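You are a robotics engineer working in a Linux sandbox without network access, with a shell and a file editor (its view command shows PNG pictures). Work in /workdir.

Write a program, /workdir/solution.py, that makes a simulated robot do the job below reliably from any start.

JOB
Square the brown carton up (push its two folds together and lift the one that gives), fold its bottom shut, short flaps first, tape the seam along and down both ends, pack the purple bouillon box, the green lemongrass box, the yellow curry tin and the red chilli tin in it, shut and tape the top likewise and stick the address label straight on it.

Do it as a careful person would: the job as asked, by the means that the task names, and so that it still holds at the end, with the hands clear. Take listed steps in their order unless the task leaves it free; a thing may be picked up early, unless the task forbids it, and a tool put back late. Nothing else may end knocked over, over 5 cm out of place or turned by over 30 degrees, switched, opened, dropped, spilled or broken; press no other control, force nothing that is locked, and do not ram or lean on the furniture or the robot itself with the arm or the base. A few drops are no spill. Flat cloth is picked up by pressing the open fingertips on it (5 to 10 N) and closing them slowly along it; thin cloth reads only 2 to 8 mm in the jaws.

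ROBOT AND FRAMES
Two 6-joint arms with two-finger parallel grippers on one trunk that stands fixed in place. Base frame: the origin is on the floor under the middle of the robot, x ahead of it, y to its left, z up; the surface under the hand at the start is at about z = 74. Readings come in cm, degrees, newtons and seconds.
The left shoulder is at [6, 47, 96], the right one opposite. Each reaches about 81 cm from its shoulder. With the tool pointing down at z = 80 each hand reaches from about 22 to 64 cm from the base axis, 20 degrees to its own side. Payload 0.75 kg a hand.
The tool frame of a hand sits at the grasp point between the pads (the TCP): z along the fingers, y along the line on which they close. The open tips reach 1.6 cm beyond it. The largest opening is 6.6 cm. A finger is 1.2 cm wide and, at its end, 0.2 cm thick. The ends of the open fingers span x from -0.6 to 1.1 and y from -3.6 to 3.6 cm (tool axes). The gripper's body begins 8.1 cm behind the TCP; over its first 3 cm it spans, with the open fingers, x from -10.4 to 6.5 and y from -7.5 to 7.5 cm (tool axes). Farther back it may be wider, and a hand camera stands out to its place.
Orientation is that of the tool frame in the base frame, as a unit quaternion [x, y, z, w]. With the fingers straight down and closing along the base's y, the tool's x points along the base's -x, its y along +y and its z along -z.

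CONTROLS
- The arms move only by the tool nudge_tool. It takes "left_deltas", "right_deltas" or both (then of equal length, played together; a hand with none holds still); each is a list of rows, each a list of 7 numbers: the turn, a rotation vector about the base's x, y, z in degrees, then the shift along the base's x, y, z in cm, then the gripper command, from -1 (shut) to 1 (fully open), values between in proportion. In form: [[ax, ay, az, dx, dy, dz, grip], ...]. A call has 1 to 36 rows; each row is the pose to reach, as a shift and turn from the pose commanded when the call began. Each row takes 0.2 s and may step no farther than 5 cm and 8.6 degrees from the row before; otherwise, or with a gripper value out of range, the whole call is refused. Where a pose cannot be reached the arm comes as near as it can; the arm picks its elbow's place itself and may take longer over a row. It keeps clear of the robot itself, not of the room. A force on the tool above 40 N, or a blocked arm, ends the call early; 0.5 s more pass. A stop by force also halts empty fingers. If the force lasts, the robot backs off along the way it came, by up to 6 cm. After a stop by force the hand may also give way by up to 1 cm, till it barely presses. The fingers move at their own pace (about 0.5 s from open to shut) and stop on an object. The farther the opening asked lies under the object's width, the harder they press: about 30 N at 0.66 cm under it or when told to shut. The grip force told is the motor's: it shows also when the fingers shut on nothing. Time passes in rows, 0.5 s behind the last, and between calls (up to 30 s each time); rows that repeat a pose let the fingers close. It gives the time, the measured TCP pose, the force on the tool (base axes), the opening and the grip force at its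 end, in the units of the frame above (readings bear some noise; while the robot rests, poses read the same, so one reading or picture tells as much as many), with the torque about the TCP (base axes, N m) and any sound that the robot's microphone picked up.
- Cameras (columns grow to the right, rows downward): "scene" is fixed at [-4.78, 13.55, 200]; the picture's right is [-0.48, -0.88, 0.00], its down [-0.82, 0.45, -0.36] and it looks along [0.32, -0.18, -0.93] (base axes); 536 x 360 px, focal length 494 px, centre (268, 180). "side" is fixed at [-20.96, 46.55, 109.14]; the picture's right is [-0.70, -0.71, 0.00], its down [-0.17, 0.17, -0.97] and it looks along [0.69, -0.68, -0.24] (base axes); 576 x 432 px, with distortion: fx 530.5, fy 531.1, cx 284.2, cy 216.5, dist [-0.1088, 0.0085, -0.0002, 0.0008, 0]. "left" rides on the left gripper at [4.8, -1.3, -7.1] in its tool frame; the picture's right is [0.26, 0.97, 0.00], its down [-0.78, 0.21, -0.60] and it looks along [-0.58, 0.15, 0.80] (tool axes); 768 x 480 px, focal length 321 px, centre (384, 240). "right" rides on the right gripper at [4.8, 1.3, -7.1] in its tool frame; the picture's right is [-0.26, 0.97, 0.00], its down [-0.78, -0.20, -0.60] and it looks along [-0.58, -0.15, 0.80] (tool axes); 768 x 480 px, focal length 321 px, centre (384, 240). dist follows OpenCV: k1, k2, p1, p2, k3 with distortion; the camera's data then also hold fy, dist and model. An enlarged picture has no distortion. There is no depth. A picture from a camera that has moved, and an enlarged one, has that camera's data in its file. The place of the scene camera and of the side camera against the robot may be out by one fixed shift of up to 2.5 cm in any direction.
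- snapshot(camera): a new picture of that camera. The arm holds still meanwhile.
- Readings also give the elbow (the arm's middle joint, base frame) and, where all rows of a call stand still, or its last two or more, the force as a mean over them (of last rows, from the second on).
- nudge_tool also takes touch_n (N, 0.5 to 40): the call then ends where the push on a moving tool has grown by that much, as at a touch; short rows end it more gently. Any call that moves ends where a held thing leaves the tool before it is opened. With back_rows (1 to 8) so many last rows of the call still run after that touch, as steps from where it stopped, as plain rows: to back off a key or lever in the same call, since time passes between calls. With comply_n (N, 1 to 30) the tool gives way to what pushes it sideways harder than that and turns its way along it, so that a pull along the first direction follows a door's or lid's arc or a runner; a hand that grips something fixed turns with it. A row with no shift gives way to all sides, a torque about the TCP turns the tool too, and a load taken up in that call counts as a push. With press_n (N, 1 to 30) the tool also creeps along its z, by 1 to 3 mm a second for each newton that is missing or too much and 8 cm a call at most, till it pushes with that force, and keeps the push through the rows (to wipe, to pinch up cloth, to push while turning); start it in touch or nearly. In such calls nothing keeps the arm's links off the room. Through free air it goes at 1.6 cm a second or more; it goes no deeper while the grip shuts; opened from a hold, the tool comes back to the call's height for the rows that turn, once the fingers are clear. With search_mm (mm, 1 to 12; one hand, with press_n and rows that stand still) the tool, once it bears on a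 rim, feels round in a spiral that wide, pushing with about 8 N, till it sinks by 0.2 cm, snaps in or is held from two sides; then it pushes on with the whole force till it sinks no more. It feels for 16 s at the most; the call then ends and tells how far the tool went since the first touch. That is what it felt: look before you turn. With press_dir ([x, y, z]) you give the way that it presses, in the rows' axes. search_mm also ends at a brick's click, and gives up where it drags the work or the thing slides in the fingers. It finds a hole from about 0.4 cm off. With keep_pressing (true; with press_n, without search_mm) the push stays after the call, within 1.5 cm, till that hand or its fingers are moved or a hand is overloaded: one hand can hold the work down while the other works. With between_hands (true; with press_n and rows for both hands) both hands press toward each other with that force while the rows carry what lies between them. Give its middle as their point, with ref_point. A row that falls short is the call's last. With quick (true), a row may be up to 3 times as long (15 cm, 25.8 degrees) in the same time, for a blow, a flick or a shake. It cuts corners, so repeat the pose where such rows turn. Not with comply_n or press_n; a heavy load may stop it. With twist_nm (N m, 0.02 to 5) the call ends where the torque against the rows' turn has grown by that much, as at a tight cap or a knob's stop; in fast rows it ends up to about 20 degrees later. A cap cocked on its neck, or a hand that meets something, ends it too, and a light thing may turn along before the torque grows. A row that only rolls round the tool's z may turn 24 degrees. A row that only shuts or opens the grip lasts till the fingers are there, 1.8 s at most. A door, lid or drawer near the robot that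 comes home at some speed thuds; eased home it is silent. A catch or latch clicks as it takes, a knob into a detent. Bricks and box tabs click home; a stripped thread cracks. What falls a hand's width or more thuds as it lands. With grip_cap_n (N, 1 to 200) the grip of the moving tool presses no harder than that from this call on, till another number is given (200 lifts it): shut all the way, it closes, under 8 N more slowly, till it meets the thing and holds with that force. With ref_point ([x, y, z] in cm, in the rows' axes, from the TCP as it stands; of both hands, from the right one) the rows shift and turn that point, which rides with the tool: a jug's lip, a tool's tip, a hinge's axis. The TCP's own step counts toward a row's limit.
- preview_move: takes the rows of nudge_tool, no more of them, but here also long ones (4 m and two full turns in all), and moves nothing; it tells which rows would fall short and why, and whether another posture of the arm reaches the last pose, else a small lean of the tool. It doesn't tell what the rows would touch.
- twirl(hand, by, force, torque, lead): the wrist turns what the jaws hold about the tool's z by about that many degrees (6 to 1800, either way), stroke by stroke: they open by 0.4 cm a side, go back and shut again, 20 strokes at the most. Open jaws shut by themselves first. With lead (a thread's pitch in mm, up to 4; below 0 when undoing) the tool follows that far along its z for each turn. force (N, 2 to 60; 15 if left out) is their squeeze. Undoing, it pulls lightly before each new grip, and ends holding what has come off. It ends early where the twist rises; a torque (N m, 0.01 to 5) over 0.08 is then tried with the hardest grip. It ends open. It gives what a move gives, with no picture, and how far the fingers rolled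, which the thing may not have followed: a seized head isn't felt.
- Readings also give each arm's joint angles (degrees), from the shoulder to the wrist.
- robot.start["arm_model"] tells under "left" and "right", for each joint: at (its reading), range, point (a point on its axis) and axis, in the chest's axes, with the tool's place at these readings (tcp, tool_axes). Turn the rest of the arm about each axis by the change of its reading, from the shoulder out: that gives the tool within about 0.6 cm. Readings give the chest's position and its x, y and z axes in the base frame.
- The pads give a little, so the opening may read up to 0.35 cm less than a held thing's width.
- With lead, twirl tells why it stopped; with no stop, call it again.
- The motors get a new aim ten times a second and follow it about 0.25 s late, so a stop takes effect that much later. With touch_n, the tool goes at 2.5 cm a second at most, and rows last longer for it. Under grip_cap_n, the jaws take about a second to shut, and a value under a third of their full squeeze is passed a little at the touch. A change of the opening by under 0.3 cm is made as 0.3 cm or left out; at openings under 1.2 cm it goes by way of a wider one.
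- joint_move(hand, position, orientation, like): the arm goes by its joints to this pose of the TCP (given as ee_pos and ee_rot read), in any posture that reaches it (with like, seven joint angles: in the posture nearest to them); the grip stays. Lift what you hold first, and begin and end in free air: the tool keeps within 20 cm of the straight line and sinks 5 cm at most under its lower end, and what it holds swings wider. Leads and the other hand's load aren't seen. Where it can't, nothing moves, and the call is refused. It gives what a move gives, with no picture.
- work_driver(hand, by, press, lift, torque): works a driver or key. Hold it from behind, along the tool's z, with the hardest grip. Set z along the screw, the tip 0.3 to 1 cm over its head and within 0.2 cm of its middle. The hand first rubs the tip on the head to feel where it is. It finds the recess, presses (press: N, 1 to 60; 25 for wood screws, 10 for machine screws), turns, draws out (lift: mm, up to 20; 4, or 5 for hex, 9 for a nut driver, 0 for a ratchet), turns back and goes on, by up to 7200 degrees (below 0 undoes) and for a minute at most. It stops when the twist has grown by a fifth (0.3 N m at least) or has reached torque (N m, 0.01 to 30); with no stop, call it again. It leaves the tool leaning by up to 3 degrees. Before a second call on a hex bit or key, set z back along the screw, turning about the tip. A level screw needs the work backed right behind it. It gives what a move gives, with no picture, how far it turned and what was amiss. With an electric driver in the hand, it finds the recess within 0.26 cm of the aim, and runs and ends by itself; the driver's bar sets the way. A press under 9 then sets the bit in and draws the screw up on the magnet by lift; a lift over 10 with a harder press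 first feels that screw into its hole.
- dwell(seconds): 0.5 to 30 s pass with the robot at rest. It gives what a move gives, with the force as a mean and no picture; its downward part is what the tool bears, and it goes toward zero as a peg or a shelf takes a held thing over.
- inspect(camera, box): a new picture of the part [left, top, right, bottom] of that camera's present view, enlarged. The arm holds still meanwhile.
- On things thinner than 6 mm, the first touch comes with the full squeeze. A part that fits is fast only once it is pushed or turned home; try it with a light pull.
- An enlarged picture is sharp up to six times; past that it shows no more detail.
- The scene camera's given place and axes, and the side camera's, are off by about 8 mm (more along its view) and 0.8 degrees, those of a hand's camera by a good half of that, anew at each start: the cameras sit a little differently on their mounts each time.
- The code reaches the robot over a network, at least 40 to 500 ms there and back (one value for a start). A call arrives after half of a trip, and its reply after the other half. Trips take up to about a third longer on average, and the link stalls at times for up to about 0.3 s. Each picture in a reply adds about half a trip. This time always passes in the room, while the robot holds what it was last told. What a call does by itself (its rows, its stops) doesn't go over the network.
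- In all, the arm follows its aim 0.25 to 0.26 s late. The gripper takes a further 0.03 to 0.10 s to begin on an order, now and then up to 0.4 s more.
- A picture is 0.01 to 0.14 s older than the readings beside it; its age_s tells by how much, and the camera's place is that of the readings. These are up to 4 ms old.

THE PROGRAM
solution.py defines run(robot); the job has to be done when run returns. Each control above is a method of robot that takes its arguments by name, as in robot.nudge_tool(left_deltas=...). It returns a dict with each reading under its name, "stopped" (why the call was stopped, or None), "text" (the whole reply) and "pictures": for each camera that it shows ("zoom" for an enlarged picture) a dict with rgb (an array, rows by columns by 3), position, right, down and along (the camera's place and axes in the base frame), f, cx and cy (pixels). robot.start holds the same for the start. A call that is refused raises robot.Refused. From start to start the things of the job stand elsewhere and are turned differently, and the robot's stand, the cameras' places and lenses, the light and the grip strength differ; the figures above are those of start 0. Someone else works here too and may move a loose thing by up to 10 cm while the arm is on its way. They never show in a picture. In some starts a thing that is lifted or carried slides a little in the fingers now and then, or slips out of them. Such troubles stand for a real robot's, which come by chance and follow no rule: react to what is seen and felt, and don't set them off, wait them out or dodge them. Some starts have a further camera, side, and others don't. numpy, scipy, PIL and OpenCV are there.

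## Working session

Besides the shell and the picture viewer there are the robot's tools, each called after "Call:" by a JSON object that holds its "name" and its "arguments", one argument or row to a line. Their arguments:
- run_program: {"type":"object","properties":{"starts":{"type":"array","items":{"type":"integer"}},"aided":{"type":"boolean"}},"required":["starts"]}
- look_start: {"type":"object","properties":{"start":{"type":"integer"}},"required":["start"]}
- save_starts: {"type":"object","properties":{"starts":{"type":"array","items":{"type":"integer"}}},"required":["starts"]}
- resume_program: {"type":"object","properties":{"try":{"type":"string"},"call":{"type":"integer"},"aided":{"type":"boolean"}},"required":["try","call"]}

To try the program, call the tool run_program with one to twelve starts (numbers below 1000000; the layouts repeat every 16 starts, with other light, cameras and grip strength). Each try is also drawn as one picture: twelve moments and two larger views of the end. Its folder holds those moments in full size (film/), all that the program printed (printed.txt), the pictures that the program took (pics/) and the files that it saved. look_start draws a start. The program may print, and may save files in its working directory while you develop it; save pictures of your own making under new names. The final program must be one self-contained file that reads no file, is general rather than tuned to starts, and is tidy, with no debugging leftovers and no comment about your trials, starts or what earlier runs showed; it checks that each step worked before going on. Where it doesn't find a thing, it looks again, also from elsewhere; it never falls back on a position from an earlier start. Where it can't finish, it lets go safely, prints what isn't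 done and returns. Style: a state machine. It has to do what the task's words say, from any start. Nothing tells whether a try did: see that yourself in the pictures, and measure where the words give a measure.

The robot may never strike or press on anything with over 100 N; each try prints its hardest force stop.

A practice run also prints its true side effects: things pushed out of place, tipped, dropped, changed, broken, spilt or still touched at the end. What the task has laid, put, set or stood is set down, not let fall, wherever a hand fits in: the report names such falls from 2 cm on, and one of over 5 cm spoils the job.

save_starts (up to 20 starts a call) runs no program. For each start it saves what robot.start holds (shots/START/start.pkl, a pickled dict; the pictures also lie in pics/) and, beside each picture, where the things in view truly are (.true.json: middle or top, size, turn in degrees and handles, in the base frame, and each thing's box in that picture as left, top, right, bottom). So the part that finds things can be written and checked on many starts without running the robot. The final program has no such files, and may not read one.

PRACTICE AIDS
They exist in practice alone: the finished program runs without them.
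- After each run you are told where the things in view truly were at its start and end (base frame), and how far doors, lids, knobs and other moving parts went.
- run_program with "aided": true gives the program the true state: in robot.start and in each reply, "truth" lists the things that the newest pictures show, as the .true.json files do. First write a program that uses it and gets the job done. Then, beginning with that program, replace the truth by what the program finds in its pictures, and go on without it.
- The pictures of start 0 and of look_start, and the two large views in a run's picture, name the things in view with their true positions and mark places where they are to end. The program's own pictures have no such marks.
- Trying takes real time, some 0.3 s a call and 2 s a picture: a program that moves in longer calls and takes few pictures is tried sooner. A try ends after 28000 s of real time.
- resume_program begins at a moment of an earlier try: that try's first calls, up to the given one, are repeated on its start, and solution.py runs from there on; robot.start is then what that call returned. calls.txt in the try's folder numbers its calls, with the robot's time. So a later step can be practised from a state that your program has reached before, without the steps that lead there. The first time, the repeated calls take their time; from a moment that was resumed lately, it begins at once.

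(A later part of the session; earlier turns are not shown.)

```bash
cd /workdir && sed -n 1,420p src/p6_job.py
```

```text
# ------------------------------------------------------------------- the job

TASKS = ('square the carton', 'fold its bottom', 'tape its bottom', 'pack the goods', 'fold its top', 'tape its top', 'stick the label on')
PINCH_U, SCOOP_TILT, SCOOP_DEPTH, TUBE, BENT = 13.0, 50, 2.3, 25.2, 7
GUN_ANGLE, TAPE_PUSH, TAPE_TAIL = 41, 4.5, 4.7
PATIENCE = 22


class Job(Bench):
    """Each state is a method that does one step, checks it and names the next state."""

    # Where to go on after trouble in a state, if not in the same one.
    AFTER_TROUBLE = dict(calibrate='survey', stand_up='make_room', square='make_room', long_flaps='short_flaps',
                         fetch_gun='hold_shut', hang_gun='hold_shut', tape='hold_shut', return_gun='check_tape', check_tape='hold_shut')

    def __init__(self, robot):
        super().__init__(robot)
        self.done, self.depth, self.gun_home, self.gun_grip, self.sag = 0, None, None, None, None

    def run(self, state='survey'):
        effort = {}
        while state:
            stage = state, self.done, len(self.packed)
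            effort[stage] = effort.get(stage, 0) + 1
            if effort[stage] > PATIENCE:
                self.let_go()
                print('Not done: ' + ', '.join(TASKS[self.done:]) + '.')
                return
            try:
                state = getattr(self, state)()
            except (Trouble, self.hands.robot.Refused) as trouble:
                print(f'{state}: {trouble}')
                effort[stage] += 3
                self.let_go()
                state = self.AFTER_TROUBLE.get(state, state)
        print('The carton is packed, taped and labelled.')

    def let_go(self):
        """Put down what is held, open the hands and take them away; each part is tried whatever the others do."""
        def clear(arm):
            arm.held = np.zeros((0, 3))
            arm.goal = arm.pose
            arm.grip(min(OPEN, arm.width + 2.5), grip_cap_n=200)
            if self.hands.room(arm, arm.q) < 3:
                back = shifted(arm.goal, -4 * arm.goal[:3, 2])
                arm.move([back, shifted(back, Z * 6)], cm=1.5, loaded=True)
        put_back, self.put_back = self.put_back, None
        for step in [put_back] * bool(put_back) + [lambda: clear(self.right), lambda: clear(self.left),
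                                                   lambda: self.park(self.right), lambda: self.park(self.left)]:
            try:
                step()
            except (Trouble, self.hands.robot.Refused) as trouble:
                print(f'while letting go: {trouble}')

    # Looking round

    def survey(self):
        self.eyes.forget()
        self.hands.obstacles = {'unseen': [block(np.eye(4), (19, 85), (-100, 100), (0, 84))]}
        self.park(self.left, self.right)
        for view in self.views(self.flat.region, self.hands.arms):
            place = self.flat.seek(view)
            if place is not None:
                self.eyes.errors[30:] = place
                if self.eyes.calibrate(view if view.arm else self.eyes.scene(at(on_table(*place), FLAT_CARTON), 9), FLAT_CARTON):
                    return 'calibrate'
        raise Trouble('did not find the flat carton')

    def calibrate(self):
        """Picture the carton from widely different postures, which shows each joint's offset."""
        middle, rng = at(on_table(*self.eyes.errors[30:]), (7.5, 0, 0)), self.hands.rng
        for arm in self.hands.arms:
            postures = []
            while len(postures) < 40:
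                eye = middle + rng.uniform((max(-24, 21 - middle[0]), -25, 22), (14, 25, 38)) + Y * 8 * arm.sign
                T = arm.look_pose(eye, middle + rng.normal(0, (4, 4, 0)), heading(rng.uniform(0, 360)) + Z * rng.uniform(-0.3, 0.5))
                postures += [q for q in arm.postures(T) if arm.margin(q) > 8 and abs(q[3]) < 120 and self.hands.room(arm, q) > 5][:1]
            spread, chosen = np.array(postures) * (1, 1, 1, 0.6, 1, 0.3), [0]
            while len(chosen) < 9:
                chosen.append(int(np.linalg.norm(spread[:, None] - spread[chosen], axis=2).min(1).argmax()))
            fitted = 0
            while chosen:
                k = min(chosen, key=lambda k: np.abs(postures[k] - arm.q).sum())
                chosen.remove(k)
                arm.travel(postures[k])
                self.hands.call('dwell', seconds=0.5)
                fitted += self.eyes.calibrate(self.eyes.hand(arm), FLAT_CARTON)
            self.park(arm)
            if fitted < 6:
                raise Trouble(f'the {arm.side} camera\'s pictures of the carton do not agree')
        return 'take_stock'

    def take_stock(self):
        for things in ([self.flat], self.goods + [self.label], [self.gun]):
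            self.locate(things, self.hands.arms)
        del self.hands.obstacles['unseen']
        self.edge = min(thing.points[:, 0].min() for thing in self.goods + [self.flat])
        self.border = min(22, max(good.points[:, 1].max() for good in self.goods) + 2.5)
        self.work = V(np.clip(self.edge + 11.5, 40, 41), -14.5, -46)
        return 'make_room'

    # Squaring the carton

    @staticmethod
    def scoop_pose(T, v, z):
        return T @ tip_pose(aim(tilt(Y, SCOOP_TILT), X), V(PINCH_U, v, z), 3.5)

    @staticmethod
    def raising(T, table, *stages):
        """Tool poses under the carton's near edge, by its angle, by how far its far edge has slid on and by the opening."""
        return [T @ pose(aim(tilt(Y, min(SCOOP_TILT, 92 - BENT - a)), X), V(PINCH_U, 12.7 + slid, table + 0.5) - TUBE * V(0, cosd(a), -sind(a)))
                @ pose(p=(0, -width / 2, SCOOP_DEPTH - TIP)) for a, slid, width in stages]

    def scoop_path(self, T):
        return [self.scoop_pose(T, -13.8, z) for z in (8, 0)] + self.raising(T, 0, (5, 0, OPEN), (45, 1, 0), (90, -13, 0))

    def holding_down(self, T, blocks):
        """The left hand's way down onto the flat carton, as near to the right hand as it reaches, or None."""
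        for x, y in ((3, -2), (1, -3), (-1, -4), (-3, -4)):
            p = at(T, (x, y, 1.2))
            for lean in (25, 35, 44):
                path = [tip_pose(aim(tilt((p - self.left.shoulder) * (1, 1, 0), lean), -Z), p + Z * z) for z in (7, 0)]
                if self.hands.allows(self.left, path, blocks, OPEN):
                    return path
        return None

    def sweep(self, place):
        """Places that the flat carton passes on its way to a new one."""
        return [place_of(blend(self.flat.posed(self.flat.place) @ pose(p=7.5 * X), on_table(*place) @ pose(p=7.5 * X), t) @ pose(p=-7.5 * X))
                for t in np.linspace(0, 1, 5)]

    def in_the_way(self, blocks):
        return [good for good in self.goods if distance(blocks, at(good.pose, good.hull)).min() < 0.4]

    def scoop_place(self):
        """The nearest place of the flat carton at which the right hand has room to scoop it up."""
        rim = grid(*self.flat.extents[0][:2], (1, 1), 9)[::9]
        fixed, now = self.gun.blocks() + self.label.blocks(), at(self.flat.pose, rim)
        low, high = np.minimum(now.min(0), (0, -49, 0)), np.maximum(now.max(0), (63, 20, 99))
        room = min(0.8, distance(fixed, now).min() - 0.05)
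        moves = [(np.hypot(x, y) + 0.3 * abs(a), x, y, a) for x in np.arange(-9, 18, 1.5) for y in np.arange(-12, 13, 1.5) for a in range(-24, 41, 4)]
        best = None
        for cost, x, y, a in sorted(moves):
            if best and cost > best[0]:
                break
            middle = at(self.flat.pose, 7.5 * X) + (x, y, 0)
            place = place_of(pose(turn(Z, self.flat.place[2] + a), middle) @ pose(p=-7.5 * X))
            T, spare = on_table(*place), 0.9 * (cost > 0)
            start = self.scoop_pose(T, -13.8, 0)
            hand = at(start, self.right.shapes[-1])
            if min(start[0, 3] - self.edge + 1.5, distance(FURNITURE[1:], hand).min() + 0.3, distance(fixed, hand).min() - 0.5) < spare:
                continue
            if self.right.plan(self.scoop_path(T))[0] < 5 + spare * 3 or not self.holding_down(shifted(T, -Y * spare), fixed):
                continue
            way = self.sweep(place)
            swept = np.vstack([at(on_table(*p), rim) for p in way])
            if distance(fixed, swept).min() > room and (swept >= low - 0.1).all() and (swept <= high + 0.1).all():
                blocks = [b for p in way[1:] if cost > 0 for b in self.flat.blocks(p)] + [block(T, (2, 22), (-28, -12), (0, 5))]
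                cost += 7 * len(self.in_the_way(blocks))
                if not best or cost < best[0]:
                    best = cost, place, blocks
        if not best:
            raise Trouble('no room to pick the carton up')
        return best[1:]

    def make_room(self):
        """Clear the goods from where the carton is worked on, and draw it to where it can be picked up."""
        self.park(self.left, self.right)
        self.locate([self.flat] + self.goods, self.hands.arms)
        place, needed = self.scoop_place()
        needed += [block(on_table(*self.work), (-15, 15), (-15, 15), (0, 18), 15)]
        blocking = self.in_the_way(needed) or [good for good in self.goods if not self.gettable(good, good.place)]
        if blocking:
            if not any(self.move_aside(good, needed) for good in blocking):
                raise Trouble('no free place for the goods')
            return 'make_room'
        if norm(place - self.flat.place) < 0.1:
            return 'stand_up'
        arm, old = self.right, self.flat.place
        away = bearing(at(self.flat.pose, 7.5 * X) - arm.shoulder) - old[2]
        K = tip_pose(aim(tilt(heading(away), 15), -heading(away)), V(7.5, 0, 1.0))
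        arm.grip(OPEN, hold=0)
        arm.goto([shifted(self.flat.pose @ K, Z * 6), on_table(*place) @ K])
        self.sight(self.flat, arm)
        arm.move(shifted(self.flat.pose @ K, Z * 1.0))
        arm.feel(-Z, 3)
        sink = arm.goal[2, 3] - (self.flat.pose @ K)[2, 3] - 0.3
        arm.move([shifted(on_table(*p) @ K, Z * sink) for p in self.sweep(place)], cm=1, deg=3, loaded=True)
        arm.shift(Z * 7, loaded=True)
        self.park(arm)
        self.locate([self.flat], self.hands.arms)
        if norm(self.flat.place - place) > 0.7 * norm(old - place) + 0.7:
            raise Trouble('the carton did not follow the hand')
        return 'make_room'

    def stand_up(self):
        """While the left hand holds the carton down, slide a finger under its back flap; raise it on its far edge and grip it."""
        left, arm = self.hands.arms
        self.hands.move({}, {left: OPEN, arm: OPEN}, hold=0)
        arm.goto(self.scoop_path(self.flat.pose))
        self.sight(self.flat, arm)
        hold = self.holding_down(self.flat.pose, self.hands.blocks(['carton']))
        if not hold:
            raise Trouble('no place to hold the carton down')
        left.goto(hold)
        left.move(shifted(hold[1], Z * 0.8), cm=2)
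        left.feel(-Z, 3.5)
        press = -Z * 2.3 + unit((left.shoulder - left.tip) * (1, 1, 0)) * 1.3
        left.shift(press, cm=0.8, loaded=True)
        self.sight(self.flat, arm)
        T = self.flat.pose
        arm.move(self.scoop_pose(T, -13.8, 0.8), cm=2)
        table = at(arm.feel(-Z, 3), (0, 3.5, TIP))[2] - TABLE
        scoop = lambda *steps: [self.scoop_pose(T, v, table + z) for v, z in steps]
        arm.move(scoop((-13.8, 0.25), (-11.8, 0.3)), cm=0.35, loaded=True)
        arm.move(scoop((-11.5, 1.8), (-10.7, 4.5)), cm=0.4, hold=10, loaded=True)
        arm.move(scoop((-11.3, 1.0), (-10.3, 0.7)), cm=0.7, loaded=True)
        if arm.lag @ T[:3, 1] > 0.9:
            raise Trouble('the finger did not get under the flap')
        left.move([shifted(left.goal, -1.3 * press), shifted(left.goal, Z * 10 - press)], cm=1.5, loaded=True)
        self.park(left)
        stages = [(a, a / 45, np.interp(a, (10, 33, 37), (OPEN, 1.3, 0))) for a in np.linspace(6, 39, 18)]
        stages += stages[-1:] * 3
        arm.play(self.raising(T, table, *stages), [width for *_, width in stages], loaded=True)
        if not 0.06 < arm.width < 0.55:
            raise Trouble('the back flap is not between the fingers')
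        rise = self.raising(T, table, (55, -2, 0), (70, -7, 0), (90, -13, 0))
        arm.move([shifted(R, Z * z) for R, z in zip(rise, (1, 2.5, 2.5))], cm=2, loaded=True, carrying=True)
        arm.shift(Z * (TABLE + TUBE - 1.5 - arm.tip[2]), cm=0.7, loaded=True)
        arm.grip(1.4)
        arm.shift(-Z * 2.3, cm=0.6, loaded=True)
        arm.grip(0, hold=2)
        if arm.width < 0.06:
            raise Trouble('missed the flap')
        self.depth = TABLE + TUBE - arm.tip[2]
        del self.hands.obstacles['carton']
        return 'square'

    def square(self):
        """With the carton in the air, push its left fold round until the creases stay square; then set it down."""
        left, right = self.hands.arms
        tip_level = TABLE + TUBE - self.depth
        back = pose(turn(Z, -45), (40.3, -13, TABLE + 7))
        held = lambda T: T @ tip_pose(aim(tilt(-Y, BENT), X), V(0, (FLAP - self.depth) * sind(BENT), tip_level - TABLE))
        right.move([shifted(blend(right.goal, held(back), 0.15), Z * 5), held(back)], carrying=True)
        self.hands.obstacles['carton'] = [block(back, (-25, 14), (-1.5, 1.5), (0, TUBE))]

        def post(angle, off=0.0):
            along, out = -heading(angle), heading(angle + 90)
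            pointing = -60 + 0.45 * (wrap(bearing(-out) - 45) + 60)
            return tip_pose(aim(heading(pointing), -Z), at(back, -9 * X + 11 * along + (0.4 + off) * out + Z * (TUBE - 9)))
        left.grip(0, hold=0)
        left.goto([shifted(post(0, 8), Z * 6), post(0, 6)] + [post(a) for a in range(0, 140, 20)])
        left.move([post(0, 6), post(0, 1)])
        self.box, first = Box((0, 0, -45), 88, False), 0
        for _ in range(3):
            left.move([post(a) for a in np.linspace(first, 152, 12)], cm=2, hold=5, loaded=True)
            left.move([post(a) for a in np.linspace(152, 85, 6)[1:]] + [post(80, 3)], loaded=True)
            first = 80
        left.move(post(80, 8))
        down = on_table(*self.work) @ pose(p=(-2, 6.8, 0))
        self.hands.move({left: shifted(left.goal, V(-3, 14, 4)), right: held(down)}, cm=1.5, loaded=True)
        right.grip(4)
        right.move(down @ tip_pose(aim(tilt(Y, 20), X), Z * (TUBE + 3)), loaded=True)
        self.box = Box(self.work, 88, False)
        self.note(self.box)
        self.park(left, right)
        self.see_box()
        if abs(self.box.state[3] - 90) > 9:
            raise Trouble('the carton is not square')
        self.done = 1
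        return 'short_flaps'

    # Folding

    def pinch_flap(self, arm, k, x, leans, goal=None, angles=()):
        """Take hold of a flap in a way that lets the hand carry the carton to a goal and turn the flap to the angles.
        Gives the tool's pose in the hinge's frame as a function of the flap's angle."""
        hinge, a0 = self.box.hinge(k), self.box.flaps[k]
        then = hinge if goal is None else on_table(*goal) @ inv(self.box.pose) @ hinge
        path = lambda how: ([hinge @ flap_pinch(a0, *how, r, x) for r in (10.5, 5.3)]
                            + [then @ flap_pinch(a, *how, 5.3, x) for a in (a0, *angles)])
        how = arm.choose([(camera, lean) for camera in (1, -1) for lean in leans], path)
        arm.grip(5, hold=0)
        arm.goto(path(how))
        self.see_box(arm)
        arm.move(self.box.hinge(k) @ flap_pinch(self.box.flaps[k], *how, 5.3, x), cm=1.5)
        arm.grip(0)
        if arm.width < 0.06:
            raise Trouble('missed the flap')
        return lambda a, r=5.3: flap_pinch(a, *how, r, x)

    def centre_box(self):
        """Slide the carton by its front flap to where both hands can work on it."""
        box, arm = self.box, self.right
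        if norm(box.state[:2] - self.work[:2]) < 1.5 and abs(wrap(box.state[2] - self.work[2])) < 5.5:
            return
        pinch = self.pinch_flap(arm, FRONT, 3, (-30, -15, 0, 15, 30), self.work)
        start, K = box.pose, inv(box.pose) @ arm.goal
        arm.move([blend(start, on_table(*self.work), t) @ K for t in np.linspace(0, 1, 7)[1:]], cm=2, loaded=True)
        box.state[:3] = self.work
        arm.grip(3)
        arm.move(box.hinge(FRONT) @ pinch(box.flaps[FRONT], 12), loaded=True)
        self.see_box(arm)

    def short_flaps(self):
        """Fold each short flap right round to its wall, so that it stays level; the other hand steadies the carton."""
        left, right = self.hands.arms
        box = self.box
        if box.flaps[FRONT] > 30:
            return 'long_flaps'
        self.see_box()
        self.centre_box()
        if box.flaps[RIGHT] < 8:
            pinch = self.pinch_flap(right, RIGHT, 0, (0,), angles=(50,))
            hinge = box.hinge(RIGHT)
            right.move([hinge @ pinch(a) for a in (17, 34, 50)], deg=6, hold=2, loaded=True)
            right.move([hinge @ pinch(a) for a in (35, 20)], hold=0, loaded=True)
            right.grip(OPEN, hold=0)
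            right.move(shifted(hinge @ pinch(10), Z * 4.5), loaded=True)
            box.flaps[RIGHT] = 20
            self.see_box(right)
        self.hands.move({}, {left: OPEN, right: OPEN}, hold=0)
        ready = lambda camera, first, out: [fingertip(on_flap(first, r, 1.2, -1.5 * camera), camera, out) for r in (10.5, 5.6)]
        stop = lambda camera, off: fingertip(V(-1.5 * camera, -0.45 - off, -1.2), camera, 35)
        first = {LEFT: min(box.flaps[LEFT], 0) - 8, RIGHT: min(box.flaps[RIGHT], 20) - 8}
        paths = {(right, RIGHT): lambda c: ready(c, first[RIGHT], 20) + [T for _, T, _ in tuck(c, first[RIGHT], 20)],
                 (left, LEFT): lambda c: [shifted(stop(c, 3), Z * 3), stop(c, 0)] + [T for _, T, _ in tuck(c, first[LEFT], 35)]}
        camera = {}
        for (arm, k), path in paths.items():
            placed = lambda c: [box.hinge(k) @ T for T in path(c)]
            camera[k] = arm.choose((1, -1), placed)
            arm.goto(placed(camera[k]))
        self.see_box(left, right)
        self.hands.move({left: [box.hinge(LEFT) @ stop(camera[LEFT], off) for off in (2, 0)],
                         right: box.hinge(RIGHT) @ ready(camera[RIGHT], first[RIGHT], 20)[1]}, cm=1.5)
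        way_back = {}
        for arm, k, out in ((right, RIGHT, 20), (left, LEFT, 35)):
            if arm is left:
                box.flaps[RIGHT] = 90
                self.see_box(left, needed=False)
                left.move([box.hinge(k) @ T for T in (stop(camera[k], 1.5), ready(camera[k], first[k], out)[1])], loaded=True)
            rows = [(a, box.hinge(k) @ T, width) for a, T, width in tuck(camera[k], first[k], out)]
            _, poses, widths = zip(*rows + rows[-1:] * 4)
            arm.play(poses, widths, loaded=True)
            for _ in range(2):
                if arm.pose[2, 3] - poses[-1][2, 3] > 0.8:
                    arm.grip(widths[-1] + 1.4)
                    arm.move(poses[-1], cm=0.6, loaded=True)
                    arm.grip(widths[-1], hold=3)
            rows = [row[1:] for row in rows[::-1] if row[0] >= 88]
            way_back[arm] = rows + [(shifted(rows[-1][0], Z * z), OPEN) for z in (2, 4, 6, 7)]
        self.hands.call('dwell', seconds=4)
        self.hands.play({arm: [T for T, _ in rows] for arm, rows in way_back.items()},
                        {arm: [w for _, w in rows] for arm, rows in way_back.items()}, loaded=True)
        box.flaps[[LEFT, RIGHT]] = 87
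        self.hands.move({left: shifted(left.goal, Z * 3 - 7 * box.hinge(LEFT)[:3, 1]), right: shifted(right.goal, Z * 2 - 5 * box.hinge(RIGHT)[:3, 1] - 2 * box.pose[:3, 1])})
        views = self.see_box(left, right)
        box.flaps[[LEFT, RIGHT]] = [box.short_flap_angle(k, views) for k in (LEFT, RIGHT)]
        LOG('    short flaps', box.flaps)
        if box.flaps[[LEFT, RIGHT]].min() < 78:
            raise Trouble('a short flap has sprung back')
        return 'long_flaps'

    def long_flaps(self):
        """The left hand holds the back flap while the right one shuts the front flap; then it shuts its own and holds both down."""
        left, right = self.hands.arms
        box = self.box

        def front(a, off=0.1):
            p = on_flap(a, np.interp(a, (50, 90), (5.5, 5.3)), off, 1.5) + give(a, 2.2)
            return box.hinge(FRONT) @ fingertip(p, -1, np.interp(a, (50, 90), (22, 28)))

        def back(p, roll, width):
            R = aim(tilt(-X, 45), X)
            return box.hinge(BACK) @ tip_pose(turn(X, -roll) @ R, p + 5 * X, -np.sign(R[1, 1]) * width / 2)
        pinch = lambda a: back(on_flap(a, 5.3, -BOARD / 2) + Y * max(a, 0) / 60, a, 0)
        push = [(V(0, y, z), roll, width) for y, z, roll, width in
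                ((6.1, 2.3, 54, 0.9), (6.5, 2.0, 48, 1.5), (6.9, 1.7, 42, 2.1), (7.1, 1.3, 36, 2.7), (7.1, 0.9, 30, 3.3), (7.1, 0.4, 24, 3.9),
                 (7.0, -0.1, 18, 4.5), (6.8, -0.7, 12, 4.5), (6.5, -1.3, 6, 4.5), (6.1, -2.0, 0, 4.5), (5.6, -2.6, 0, 4.5), (5.3, -3, 0, 4.5))]
        box.flaps[[FRONT, BACK]] = np.minimum(box.flaps[[FRONT, BACK]], 50)
        self.centre_box()
        self.hands.move({}, {left: 5, right: OPEN}, hold=0)
        a, b = min(box.flaps[FRONT], 45), min(box.flaps[BACK], 45)
        right.goto([front(a, 4), front(a), front(45), front(90)])
        left.goto([pinch(b) @ pose(p=-6.5 * Z), pinch(b), pinch(60), back(*push[-1])])
        self.see_box(left, right)
        a, b = min(box.flaps[FRONT], 45), min(box.flaps[BACK], 45)
        self.hands.move({left: pinch(b), right: front(a, 1.5)}, cm=1.5)
        left.grip(0)
        if left.width < 0.06:
            raise Trouble('missed the back flap')
        b = min(b, 2)
        left.move(pinch(b), loaded=True)
        right.move([front(x) for x in np.r_[np.arange(a, 88, 15), 90, 96]], cm=0.8, loaded=True)
        if norm(right.lag) > 2.5:
            raise Trouble('the front flap is stuck')
        box.flaps[[FRONT, BACK]] = 90, b
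        self.see_box(left, needed=False)
        self.hands.move({left: [pinch(x) for x in (15, 30, 45, 60)], right: front(96)}, deg=6, loaded=True)
        box.flaps[BACK] = 30
        push += push[-1:] * 3
        left.play([back(*row) for row in push], [width for *_, width in push], loaded=True)
        box.flaps[:] = 90
        self.check_shut()
        right.shift(Z * 10 - 3 * box.pose[:3, 1], loaded=True)
        self.note(box)
        self.park(right)
        self.see_box(left)
        self.done = 5 if box.upright else 2
        return 'fetch_gun'

    def check_shut(self):
        """The left hand, which presses on both flaps, must have come to rest astride the seam at the height of shut flaps."""
        if abs(self.left.tip[2] - TABLE - self.box.top - 0.2) > 1 or abs(self.left.lag @ self.box.pose[:3, 1]) > 1.8:
            raise Trouble('the long flaps are not shut')

    # Taping
```

```bash
cd /workdir && sed -n 420,780p src/p6_job.py
```

```text
    # Taping

    def gun_lift(self, home):
        """From the grip on the lying gun's handle: up, half round so that the camera is below, and tilted out."""
        arm, box = self.right, self.box
        grip, R = home[:3, 3], home[:3, :3]
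        aside = at(box.pose, (19, -3, box.top + 22))
        first, last = bearing(grip - arm.shoulder), bearing(aside - arm.shoulder)
        above = lambda t: arm.shoulder + heading(first + t * (last - first)) * 38 + Z * 21
        path = [pose(R, grip + (above(0) - grip) * (1 - cosd(a), 1 - cosd(a), sind(a))) for a in (20, 40, 60, 90)]
        total = (box.state[2] - 90 - bearing(R[:, 0])) % 360 - 360 * (wrap(bearing(R[:, 0]) - first) < 0)
        path += [pose(turn(Z, total * k / 4) @ R, above(k / 8)) for k in range(1, 5)]
        return path + [pose(box.pose[:3, :3] @ aim(tilt(Y, 55), -Y), aside)]

    def fetch_gun(self):
        """Lift the gun by its handle, so that it hangs nose down. After a slip it still goes back to where it first lay."""
        arm, gun = self.right, self.gun
        self.locate([gun], [arm])
        grip = lambda T, twist: T @ pose(aim(-Z, heading(twist)), HANDLE + Z * (GUN_LEVEL + 0.1))
        path = lambda twist: [shifted(grip(gun.pose, twist), Z * 9), grip(gun.pose, twist)] + self.gun_lift(grip(gun.pose, twist))
        twist = max(range(-16, 17, 2), key=lambda twist: min(arm.plan(path(twist))[0], 4) - abs(twist) / 10)
        arm.grip(OPEN, hold=0)
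        arm.goto(path(twist))
        self.sight(gun, arm)
        arm.move(grip(gun.pose, twist), cm=1.5)
        arm.grip(0, grip_cap_n=200)
        if not 1.4 < arm.width < 3:
            raise Trouble('missed the gun\'s handle')
        if self.gun_home is None:
            self.gun_home = grip(gun.pose, twist)
        self.gun_grip, self.put_back = pose(aim(V(cosd(GUN_ANGLE), 0, -sind(GUN_ANGLE)), X), HANDLE - Z * 0.4), self.lay_gun
        arm.move(path(twist)[2:], deg=8, loaded=True, carrying=True)
        del self.hands.obstacles[gun.name]
        return 'hang_gun'

    def hang_gun(self):
        """Measure how the gun hangs; in a lighter grip, swivel it to the angle at which the arm reaches both ends of the carton."""
        arm, wrist = self.right, pose(p=-HAND * Z)
        show = self.with_gun(17, 2.5, 3)
        for swivels in range(3):
            arm.move(show, cm=2.5, deg=4, hold=3, loaded=True, carrying=True)
            self.see_gun(range(-30, 37, 2))
            miss = np.degrees(np.arccos(self.gun_grip[0, 2])) - GUN_ANGLE
            if abs(miss) < 5 or swivels == 2:
                break
            arm.grip(0, grip_cap_n=6)
            arm.move(show @ wrist @ pose(turn(Y, 15 * np.sign(miss) - 2)) @ inv(wrist), deg=3, hold=3, loaded=True, carrying=True)
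            arm.grip(0, grip_cap_n=200)
            self.gun_grip = self.gun_grip @ pose(turn(Y, miss))
        arm.move(self.with_gun(17, 2.5, 3), cm=1.5, deg=3, hold=3, loaded=True, carrying=True)
        self.see_gun([0])
        self.sag = arm.lag[2]
        return 'tape'

    def with_gun(self, x, z, lean, push=0.0):
        """Tool pose that sets the roller at x and z and has it push along the seam; arm, wrist and pads give under that."""
        T = gun_pose(x, z, lean) @ self.gun_grip
        moment = push * (T[2, 3] - z) + 1.6 * (x - T[0, 3])
        return self.box.pose @ pose(turn(Y, -0.06 * moment) @ T[:3, :3], T[:3, 3] + V(0.39 * push, 0.14 * abs(push), self.box.top))

    def see_gun(self, swivels):
        """Fit the gun's pose in the hand, starting from the likeliest of some turns about the line between the pads."""
        tool, G = self.right.pose, inv(self.gun_grip)
        views = [self.eyes.hand(self.left), self.eyes.scene(at(tool @ G, GUN_TAPE), 8)]
        model = lambda x: at(tool @ nudged(x, np.zeros(3)) @ G, GUN_TAPE)
        start = likeliest(views, 'tape', model, [V(0, 0, 0, 0, a, 0) for a in sorted(swivels, key=abs)])
        fit = Fit(views, 'tape', model, start, (0.6, 0.3, 0.6, 1.5, 3, 1.5), 16)
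        if fit.share < 0.17 or fit.count < 35:
            raise Trouble('cannot see how the gun hangs')
        self.gun_grip = inv(nudged(fit.x, np.zeros(3)) @ G)
        self.right.held = at(inv(self.gun_grip), GUN_TAPE.reshape(-1, 3)[::3])

    def roll(self, *waypoints, borne=False, cm=0.6, deg=3):
        """Move the roller through places given as for with_gun; unless the carton bears it, note the arm's sag."""
        self.right.move([shifted(self.with_gun(*w), Z * self.sag) for w in waypoints], cm=cm, deg=deg, loaded=True, carrying=True)
        if not borne:
            self.sag = self.right.lag[2]

    def hear(self, sound, otherwise):
        if sound not in self.hands.heard:
            raise Trouble(otherwise)

    def tape(self):
        """Roll the tape up the right wall, along the seam and down the left wall, then tip the blade into it.
        Tape that is being laid is heard ripping off its roll."""
        left, right = self.hands.arms
        end = 11 + BOARD + 1.2
        lean = next((lean for lean in range(-21, -6, 3) if right.postures(self.with_gun(end, 0.3, lean))[0][2] > 52), -6)
        self.roll((end + 2.5, -3.5, lean), (end + 1, -TAPE_TAIL, lean), cm=1.5, deg=4)
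        for push in np.arange(TAPE_PUSH - 1, 9):
            self.roll((end, -TAPE_TAIL, lean, -push), borne=True, cm=0.8)
            if 'rip' in self.hands.heard:
                break
        self.hear('rip', 'the tape did not stick to the right wall')
        self.roll((end, -TAPE_TAIL, lean, -push - 2), (end, 0.3, lean, -push - 2), (end, 2.5, lean + 6), (10, 2.4, 5), borne=True)
        self.see_box(left, needed=False)
        self.roll((10, -1, 5), (1, -1, 5), borne=True)
        self.hear('rip', 'the tape did not stick to the seam')
        top = self.box.pose @ pose(p=Z * self.box.top)
        brace = lambda camera, y, z: top @ tip_pose(aim(tilt(V(0.45, -1, 0), 52), camera * V(1, 0.45, 0)), V(-4, y, z), camera * OPEN / 2)
        way = lambda camera: [brace(camera, 11, 7), brace(camera, 8, 2.5), brace(camera, 5.3, 1.2), brace(camera, 5.8, -3.3)]
        left.move([shifted(left.goal, Z * 8), shifted(left.goal, top[:3, :3] @ V(-4, 6, 11))], OPEN, cm=1.5, loaded=True)
        camera = left.choose((1, -1), way)
        left.goto(way(camera))
        left.move(way(camera)[1:], cm=1.2, loaded=True)
        self.see_box(left, needed=False)
        self.roll((-10.2, -1, 8), (-10.2, 1.8, 8), borne=True)
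        self.roll((-end - 0.5, 1.8, 58), (-end - 1, -0.8, 58), cm=2, deg=5)
        self.roll((-end, -0.8, 58, TAPE_PUSH), (-end - 1, -1, 58), borne=True, cm=0.8)
        self.roll((-end - 1, -2.4, 58), cm=1)
        self.roll((-end, -2.4, 58, TAPE_PUSH), (-end, -TAPE_TAIL, 58, TAPE_PUSH))
        for lean in (40, 32, 24, 16):
            self.roll((-end, -TAPE_TAIL, lean, TAPE_PUSH * 0.8), borne=True)
            if 'snap' in self.hands.heard:
                break
        self.hear('snap', 'the blade did not cut the tape')
        self.roll((-14.5, -4.5, 35), (-15, 2.5, 42), cm=1.5, deg=6)
        left.move(way(camera)[2::-1], loaded=True)
        return 'return_gun'

    def lay_gun(self):
        """Set the gun's nose on the table where it lay, and lower the handle."""
        arm, home = self.right, self.gun_home
        if arm.width < 1.4:
            raise Trouble('the gun has slipped from the hand')
        x = at(inv(self.box.pose), at(arm.pose @ inv(self.gun_grip), ROLLER))[0]
        out = min(4, 46 - norm((home[:3, 3] - arm.shoulder)[:2]))
        lay = [shifted(home, home[:3, 0] * s + Z * (z - 3)) for s, z in
               ((out, 26), (out, 19.5), (out - 3.4, 16.3), (out - 6.5, 12), ((out - 6.5) / 2, 7.3), (0, 3.2))]
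        over = [self.with_gun(max(x, -11), 4, 25 * (x < 0)), self.with_gun(max(x, 0), 4, 0), self.with_gun(14, 4, 0)]
        arm.move(over + self.gun_lift(home)[-2:2:-1] + lay[:1], deg=8, loaded=True, carrying=True)
        arm.move(lay[1:], cm=1.5, loaded=True, carrying=True)
        arm.held = np.zeros((0, 3))
        arm.grip(OPEN)
        arm.shift(Z * 11, loaded=True)
        self.gun.place, self.gun_home = place_of(home @ pose(np.diag([1, -1, -1]), HANDLE * (-1, 1, 0))), None
        self.note(self.gun)

    def return_gun(self):
        self.park(self.left)
        self.put_back = None
        self.lay_gun()
        self.park(self.right)
        self.locate([self.gun], [self.right])
        return 'check_tape'

    def check_tape(self):
        box = self.box
        self.see_box()
        seam = at(box.pose, [(x, y, box.top) for x in np.arange(-10.5, 11, 0.5) for y in (-0.7, 0.7)])
        aside = box.pose[:3, 1] * 4.7
        shares = [coverage(self.eyes.scene(box.points), seam, aside)]
        self.hands.move({}, {arm: OPEN for arm in self.hands.arms}, hold=0)
        for arm in self.hands.arms:
            end = at(box.pose, [(-11.35 * arm.sign, y, box.top - z) for z in (0.8, 1.6, 2.4, 3.2) for y in (-0.7, 0.7)])
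            sides = [box.pose[:3, :3] @ V(-x * arm.sign, y, 14) for x in (11, 16) for y in (-6, 0, 6)]
            shares.append(coverage(self.peek(arm, end.mean(0), sides), end, aside))
            self.park(arm)
        if None in shares or shares[0] < 0.93 or min(shares) < 0.85:
            raise Trouble('the tape does not cover the seam and both ends')
        self.done = 6 if box.upright else 3
        return 'stick_label' if box.upright else 'turn_over'

    def hold_shut(self):
        """After trouble with the taping: press the long flaps down again for another strip."""
        box, left = self.box, self.left
        self.see_box()
        press = lambda x, z: box.pose @ tip_pose(aim(tilt(X, 45), -X), V(x, 0, box.top + z))
        left.grip(OPEN, hold=0)
        left.goto([press(-5, 8), press(-6.3, -3)])
        left.move([press(-5, 0.5), press(-6.3, -3)], cm=1, hold=3, loaded=True)
        self.check_shut()
        self.see_box(left)
        return 'fetch_gun'

    # Turning over and packing

    def turn_over(self):
        """Clasp two opposite edges, roll the carton over about the line between the hands and set it down."""
        box, corner = self.box, V(11.35 - 3.3 * sind(40), 3.3 * cosd(40) - 7.85, 0)
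        spot, last = V(self.work[0], self.work[1] + 1.5), -88
        self.see_box()

        def clasp(arm, middle, line, roll, pitch, press):
            B = pose(turn(heading(line), roll) @ turn(Z, line - bearing(corner)), middle)
            inward = arm.sign * heading(-40)
            R = B[:3, :3] @ aim(inward, Z)
            return tip_pose(turn(np.cross(Z, R[:, 2]), 90 - pitch) @ R, at(B, -arm.sign * corner + inward * press))

        def legs(way):
            a, b, c = at(box.pose, Z * 11.5), V(43, -8, TABLE + 23), V(*spot, TABLE + 6.4)
            line = box.state[2] + bearing(corner)
            return [[(a + Z * 5, line, 0, 50, -5.5), (a, line, 0, 50, -4.5)], [(a, line, 0, 50, 1.3)],
                    [(a + Z * 5, line, 0, 50, 1.3), (b, -85, 0, 90, 1.6)], [(b, -85, way * r, 90, 1.6) for r in range(30, 181, 30)],
                    [(c + Z * 7, last, 180, 50, 1.3), (c, last, 180, 50, 1.3)],
                    [(c, last, 180, 50, -1), (c + Z * 2, last, 180, 48, -4.5), (c + Z * 8, last, 180, 48, -7)]]
        path = lambda arm, way: [clasp(arm, *x) for leg in legs(way) for x in leg]
        way = max((1, -1), key=lambda way: min(arm.plan(path(arm, way))[0] for arm in self.hands.arms))
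        self.hands.move({}, {arm: OPEN for arm in self.hands.arms}, hold=0)
        for arm in self.hands.arms:
            arm.goto(path(arm, way))
        self.see_box(*self.hands.arms)
        for k, (leg, cm) in enumerate(zip(legs(way), (2, 1, 2, 2, 1.5, 1.5))):
            self.hands.move({arm: [clasp(arm, *x) for x in leg] for arm in self.hands.arms}, cm=cm, deg=6, loaded=k > 0)
        self.box = Box((*spot, last + bearing(corner)), 90, True)
        self.note(self.box)
        return 'open_top'

    def open_top(self):
        """Bend the long flaps outward, so that the hand fits in."""
        left, right = self.hands.arms
        box = self.box
        self.park(left, right)
        self.see_box()
        self.centre_box()
        pinches = {right: (FRONT, self.pinch_flap(right, FRONT, 3, (-30, -15, 0, 15, 30), angles=(-55,))),
                   left: (BACK, self.pinch_flap(left, BACK, 5, (45,), angles=(-55,)))}
        flare = lambda angles, r=5.3, **how: self.hands.move(
            {arm: [box.hinge(k) @ shifted(pinch(a, r), Y * min(0, a + 20) / 15 * (arm is left)) for a in angles]
             for arm, (k, pinch) in pinches.items()}, loaded=True, **how)
        flare((-20, -37, -55), deg=5, hold=6)
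        flare((-37, -24))
        self.hands.move({}, {left: 4, right: 4}, loaded=True)
        flare((-24,), 12.5)
        box.flaps[[FRONT, BACK]] = -24
        self.note(box)
        self.park(left, right)
        self.see_box()
        if box.flaps[[FRONT, BACK]].max() > -14:
            raise Trouble('the top does not stay open')
        return 'pack'

    def packing_path(self, good, K, facing, roll):
        """Tool poses down into the carton: the boxes lie side by side in its middle, clear of the short flaps' swing,
        and each tin stands on a box. The hand rolls to reach a side while its body stays between the flaps."""
        under = next((g for g in self.packed if g.row == good.row), None) if good.round else None
        x, y = at(inv(self.box.pose), under.pose[:3, 3])[:2] * (1, good.row) if under else (0, 3.25)
        path = []
        for z, share in ((19.5 - good.level, 0), (8, 0), (4, 1), (0, 1)):
            T = pose(turn(X, roll * good.row * share) @ turn(Z, facing - bearing(K[:3, 0])))
            foot = V(np.clip(x, -0.5, 0.5), np.clip(y, 3, 4) * good.row * share, good.level + z - at(T, good.hull)[:, 2].min())
            path.append(self.box.pose @ shifted(T, foot) @ K)
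        return path

    def pack(self):
        arm, box, good = self.right, self.box, self.loose[0]
        self.park(self.left, self.right)
        self.see_box()
        if self.find_inside(good, arm, glance=True):
            return 'pack' if self.loose else 'short_flaps'
        self.locate(self.loose, self.hands.arms)
        grasps = list(self.packing_grasps(good, good.place))
        if not grasps:
            self.bring_in_reach(good)
            return 'pack'
        K = arm.choose(grasps, lambda K: [good.pose @ K])
        self.take(good, arm, K)
        good.level = self.floor_for(good)

        def worth(how):
            path = self.packing_path(good, K, *how)
            hand = np.vstack([at(T, arm.shapes[round(good.width + 1)]) for T in dense(path, 1.5)])
            return min(distance(box.shell(), hand).min(), 1.5) - how[1] / 40 + min(arm.plan(path)[0], 5)
        try:
            how = max([(facing, roll) for facing in (0, 180) for roll in range(4, 21, 2)], key=worth)
            arm.goto(self.packing_path(good, K, *how))
            self.check_grip(good, arm)
            self.see_box(arm)
            path = self.packing_path(good, K, *how)
            arm.move(path[0])
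            arm.settle(path[0], 1)
            path = [shifted(T, arm.lag) for T in path]
            arm.move(path[1], cm=2, carrying=True)
            arm.move(path[2:], cm=1.2, loaded=True, carrying=True)
        finally:
            good.level = 0.0
        self.release(good, arm)
        arm.move(path[2::-1], cm=2, loaded=True)
        if not self.find_inside(good, arm):
            raise Trouble(f'the {good.name} is not in the carton')
        return 'pack' if self.loose else 'short_flaps'

    def floor_for(self, good):
        return 2 * BOARD + sum(g.height for g in self.packed if g.row == good.row)

    def find_inside(self, good, arm, glance=False):
        """Look into the carton for a good; one that is found there counts as packed."""
        x, y = self.box.state[:2]
        target = V(x, y, TABLE + 3)
        view = self.eyes.scene(self.box.points) if glance else self.peek(arm, target, [Z * 31 + heading(a) * 2 for a in (0, 180)])
        good.level = self.floor_for(good)
        place = good.seek(view, (x - 10, x + 10, y - 10, y + 10))
        if place is None or (np.abs(at(inv(self.box.pose), V(*place[:2], 0))[:2]) > (10, 6.5)).any():
            good.level = 0.0
            return False
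        good.place = place
        good.fit([view], place)
        self.hands.obstacles.pop(good.name, None)
        self.packed.append(good)
        self.done = 3 if self.loose else 4
        return True

    # The label

    def stick_label(self):
        """Draw the label off its feeder, lay it along the back flap and dab it down with the other hand."""
        left, right = self.hands.arms
        box, label = self.box, self.label
        self.see_box()
        self.locate([label], self.hands.arms)
        flat_hand = aim(tilt(X, 65), -Y)
        end = lambda x, z=0.0: label.pose @ tip_pose(flat_hand, V(x - 5.7, 0, 7.5 + z))
        left.grip(3.5, hold=0)
        left.goto([end(-5, 3), end(-3), end(1.3), end(-8, 15)])
        self.sight(label, left)
        left.move(end(-2.5))
        left.settle(end(-2.5), 1)
        left.shift(label.pose[:3, 0] * 3.8, cm=1)
        left.grip(0)
        left.move([end(-2, 1.5), end(-6, 6), end(-8, 15)], cm=0.9, loaded=True)
        top = lambda: box.pose @ pose(p=(0, 3, box.top))
        lay = lambda x, z: top() @ tip_pose(flat_hand, V(x, 0, z))
        dab = lambda x, z: top() @ tip_pose(aim(tilt(V(-1, 1, 0), 25), -Y), V(x, 0, z))
        right.grip(0, hold=0)
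        right.goto([dab(11, 9), dab(3, 0), dab(-4, 0)])
        left.held = grid((-4, 4), (-7, 7), (2, 12), 3)
        left.goto([lay(-2.5, 13), lay(-4.4, 0.6)])
        self.see_box(right, needed=False)
        left.move(lay(-2.5, 11))
        left.move([lay(-2.5, 6.3), lay(-3.5, 4), lay(-4.4, 0.6)], cm=0.8, loaded=True)
        left.held = np.zeros((0, 3))
        right.move([dab(3.8, 3), dab(3.8, -0.6), dab(3.8, -0.6), dab(3.8, 1.5), dab(0, 1.5), dab(0, -0.6)], cm=1.2, loaded=True)
        left.grip(0.8)
        left.move(lay(-8, 1.2), cm=0.5, loaded=True)
        left.move(lay(-14, 6))
        for x in (-2.5, -4.6):
            right.move([shifted(right.goal, Z * 2.1), dab(x, 1.5), dab(x, -0.6)], cm=1.2, loaded=True)
        right.shift(Z * 8, loaded=True)
        self.park(left, right)
        return 'check_label'

    def check_label(self):
        box, label = self.box, self.label
        self.see_box()
        label.level = box.top - 7.5
        if not label.fit([self.eyes.scene(box.points)], place_of(box.pose @ pose(p=3 * Y)), 2.0, 25):
            raise Trouble('the label is not on the carton')
        if abs(wrap(label.place[2] - box.state[2])) > 6:
            raise Trouble('the label is askew')
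        self.done = 7
        return None


def run(robot):
    Job(robot).run()
```

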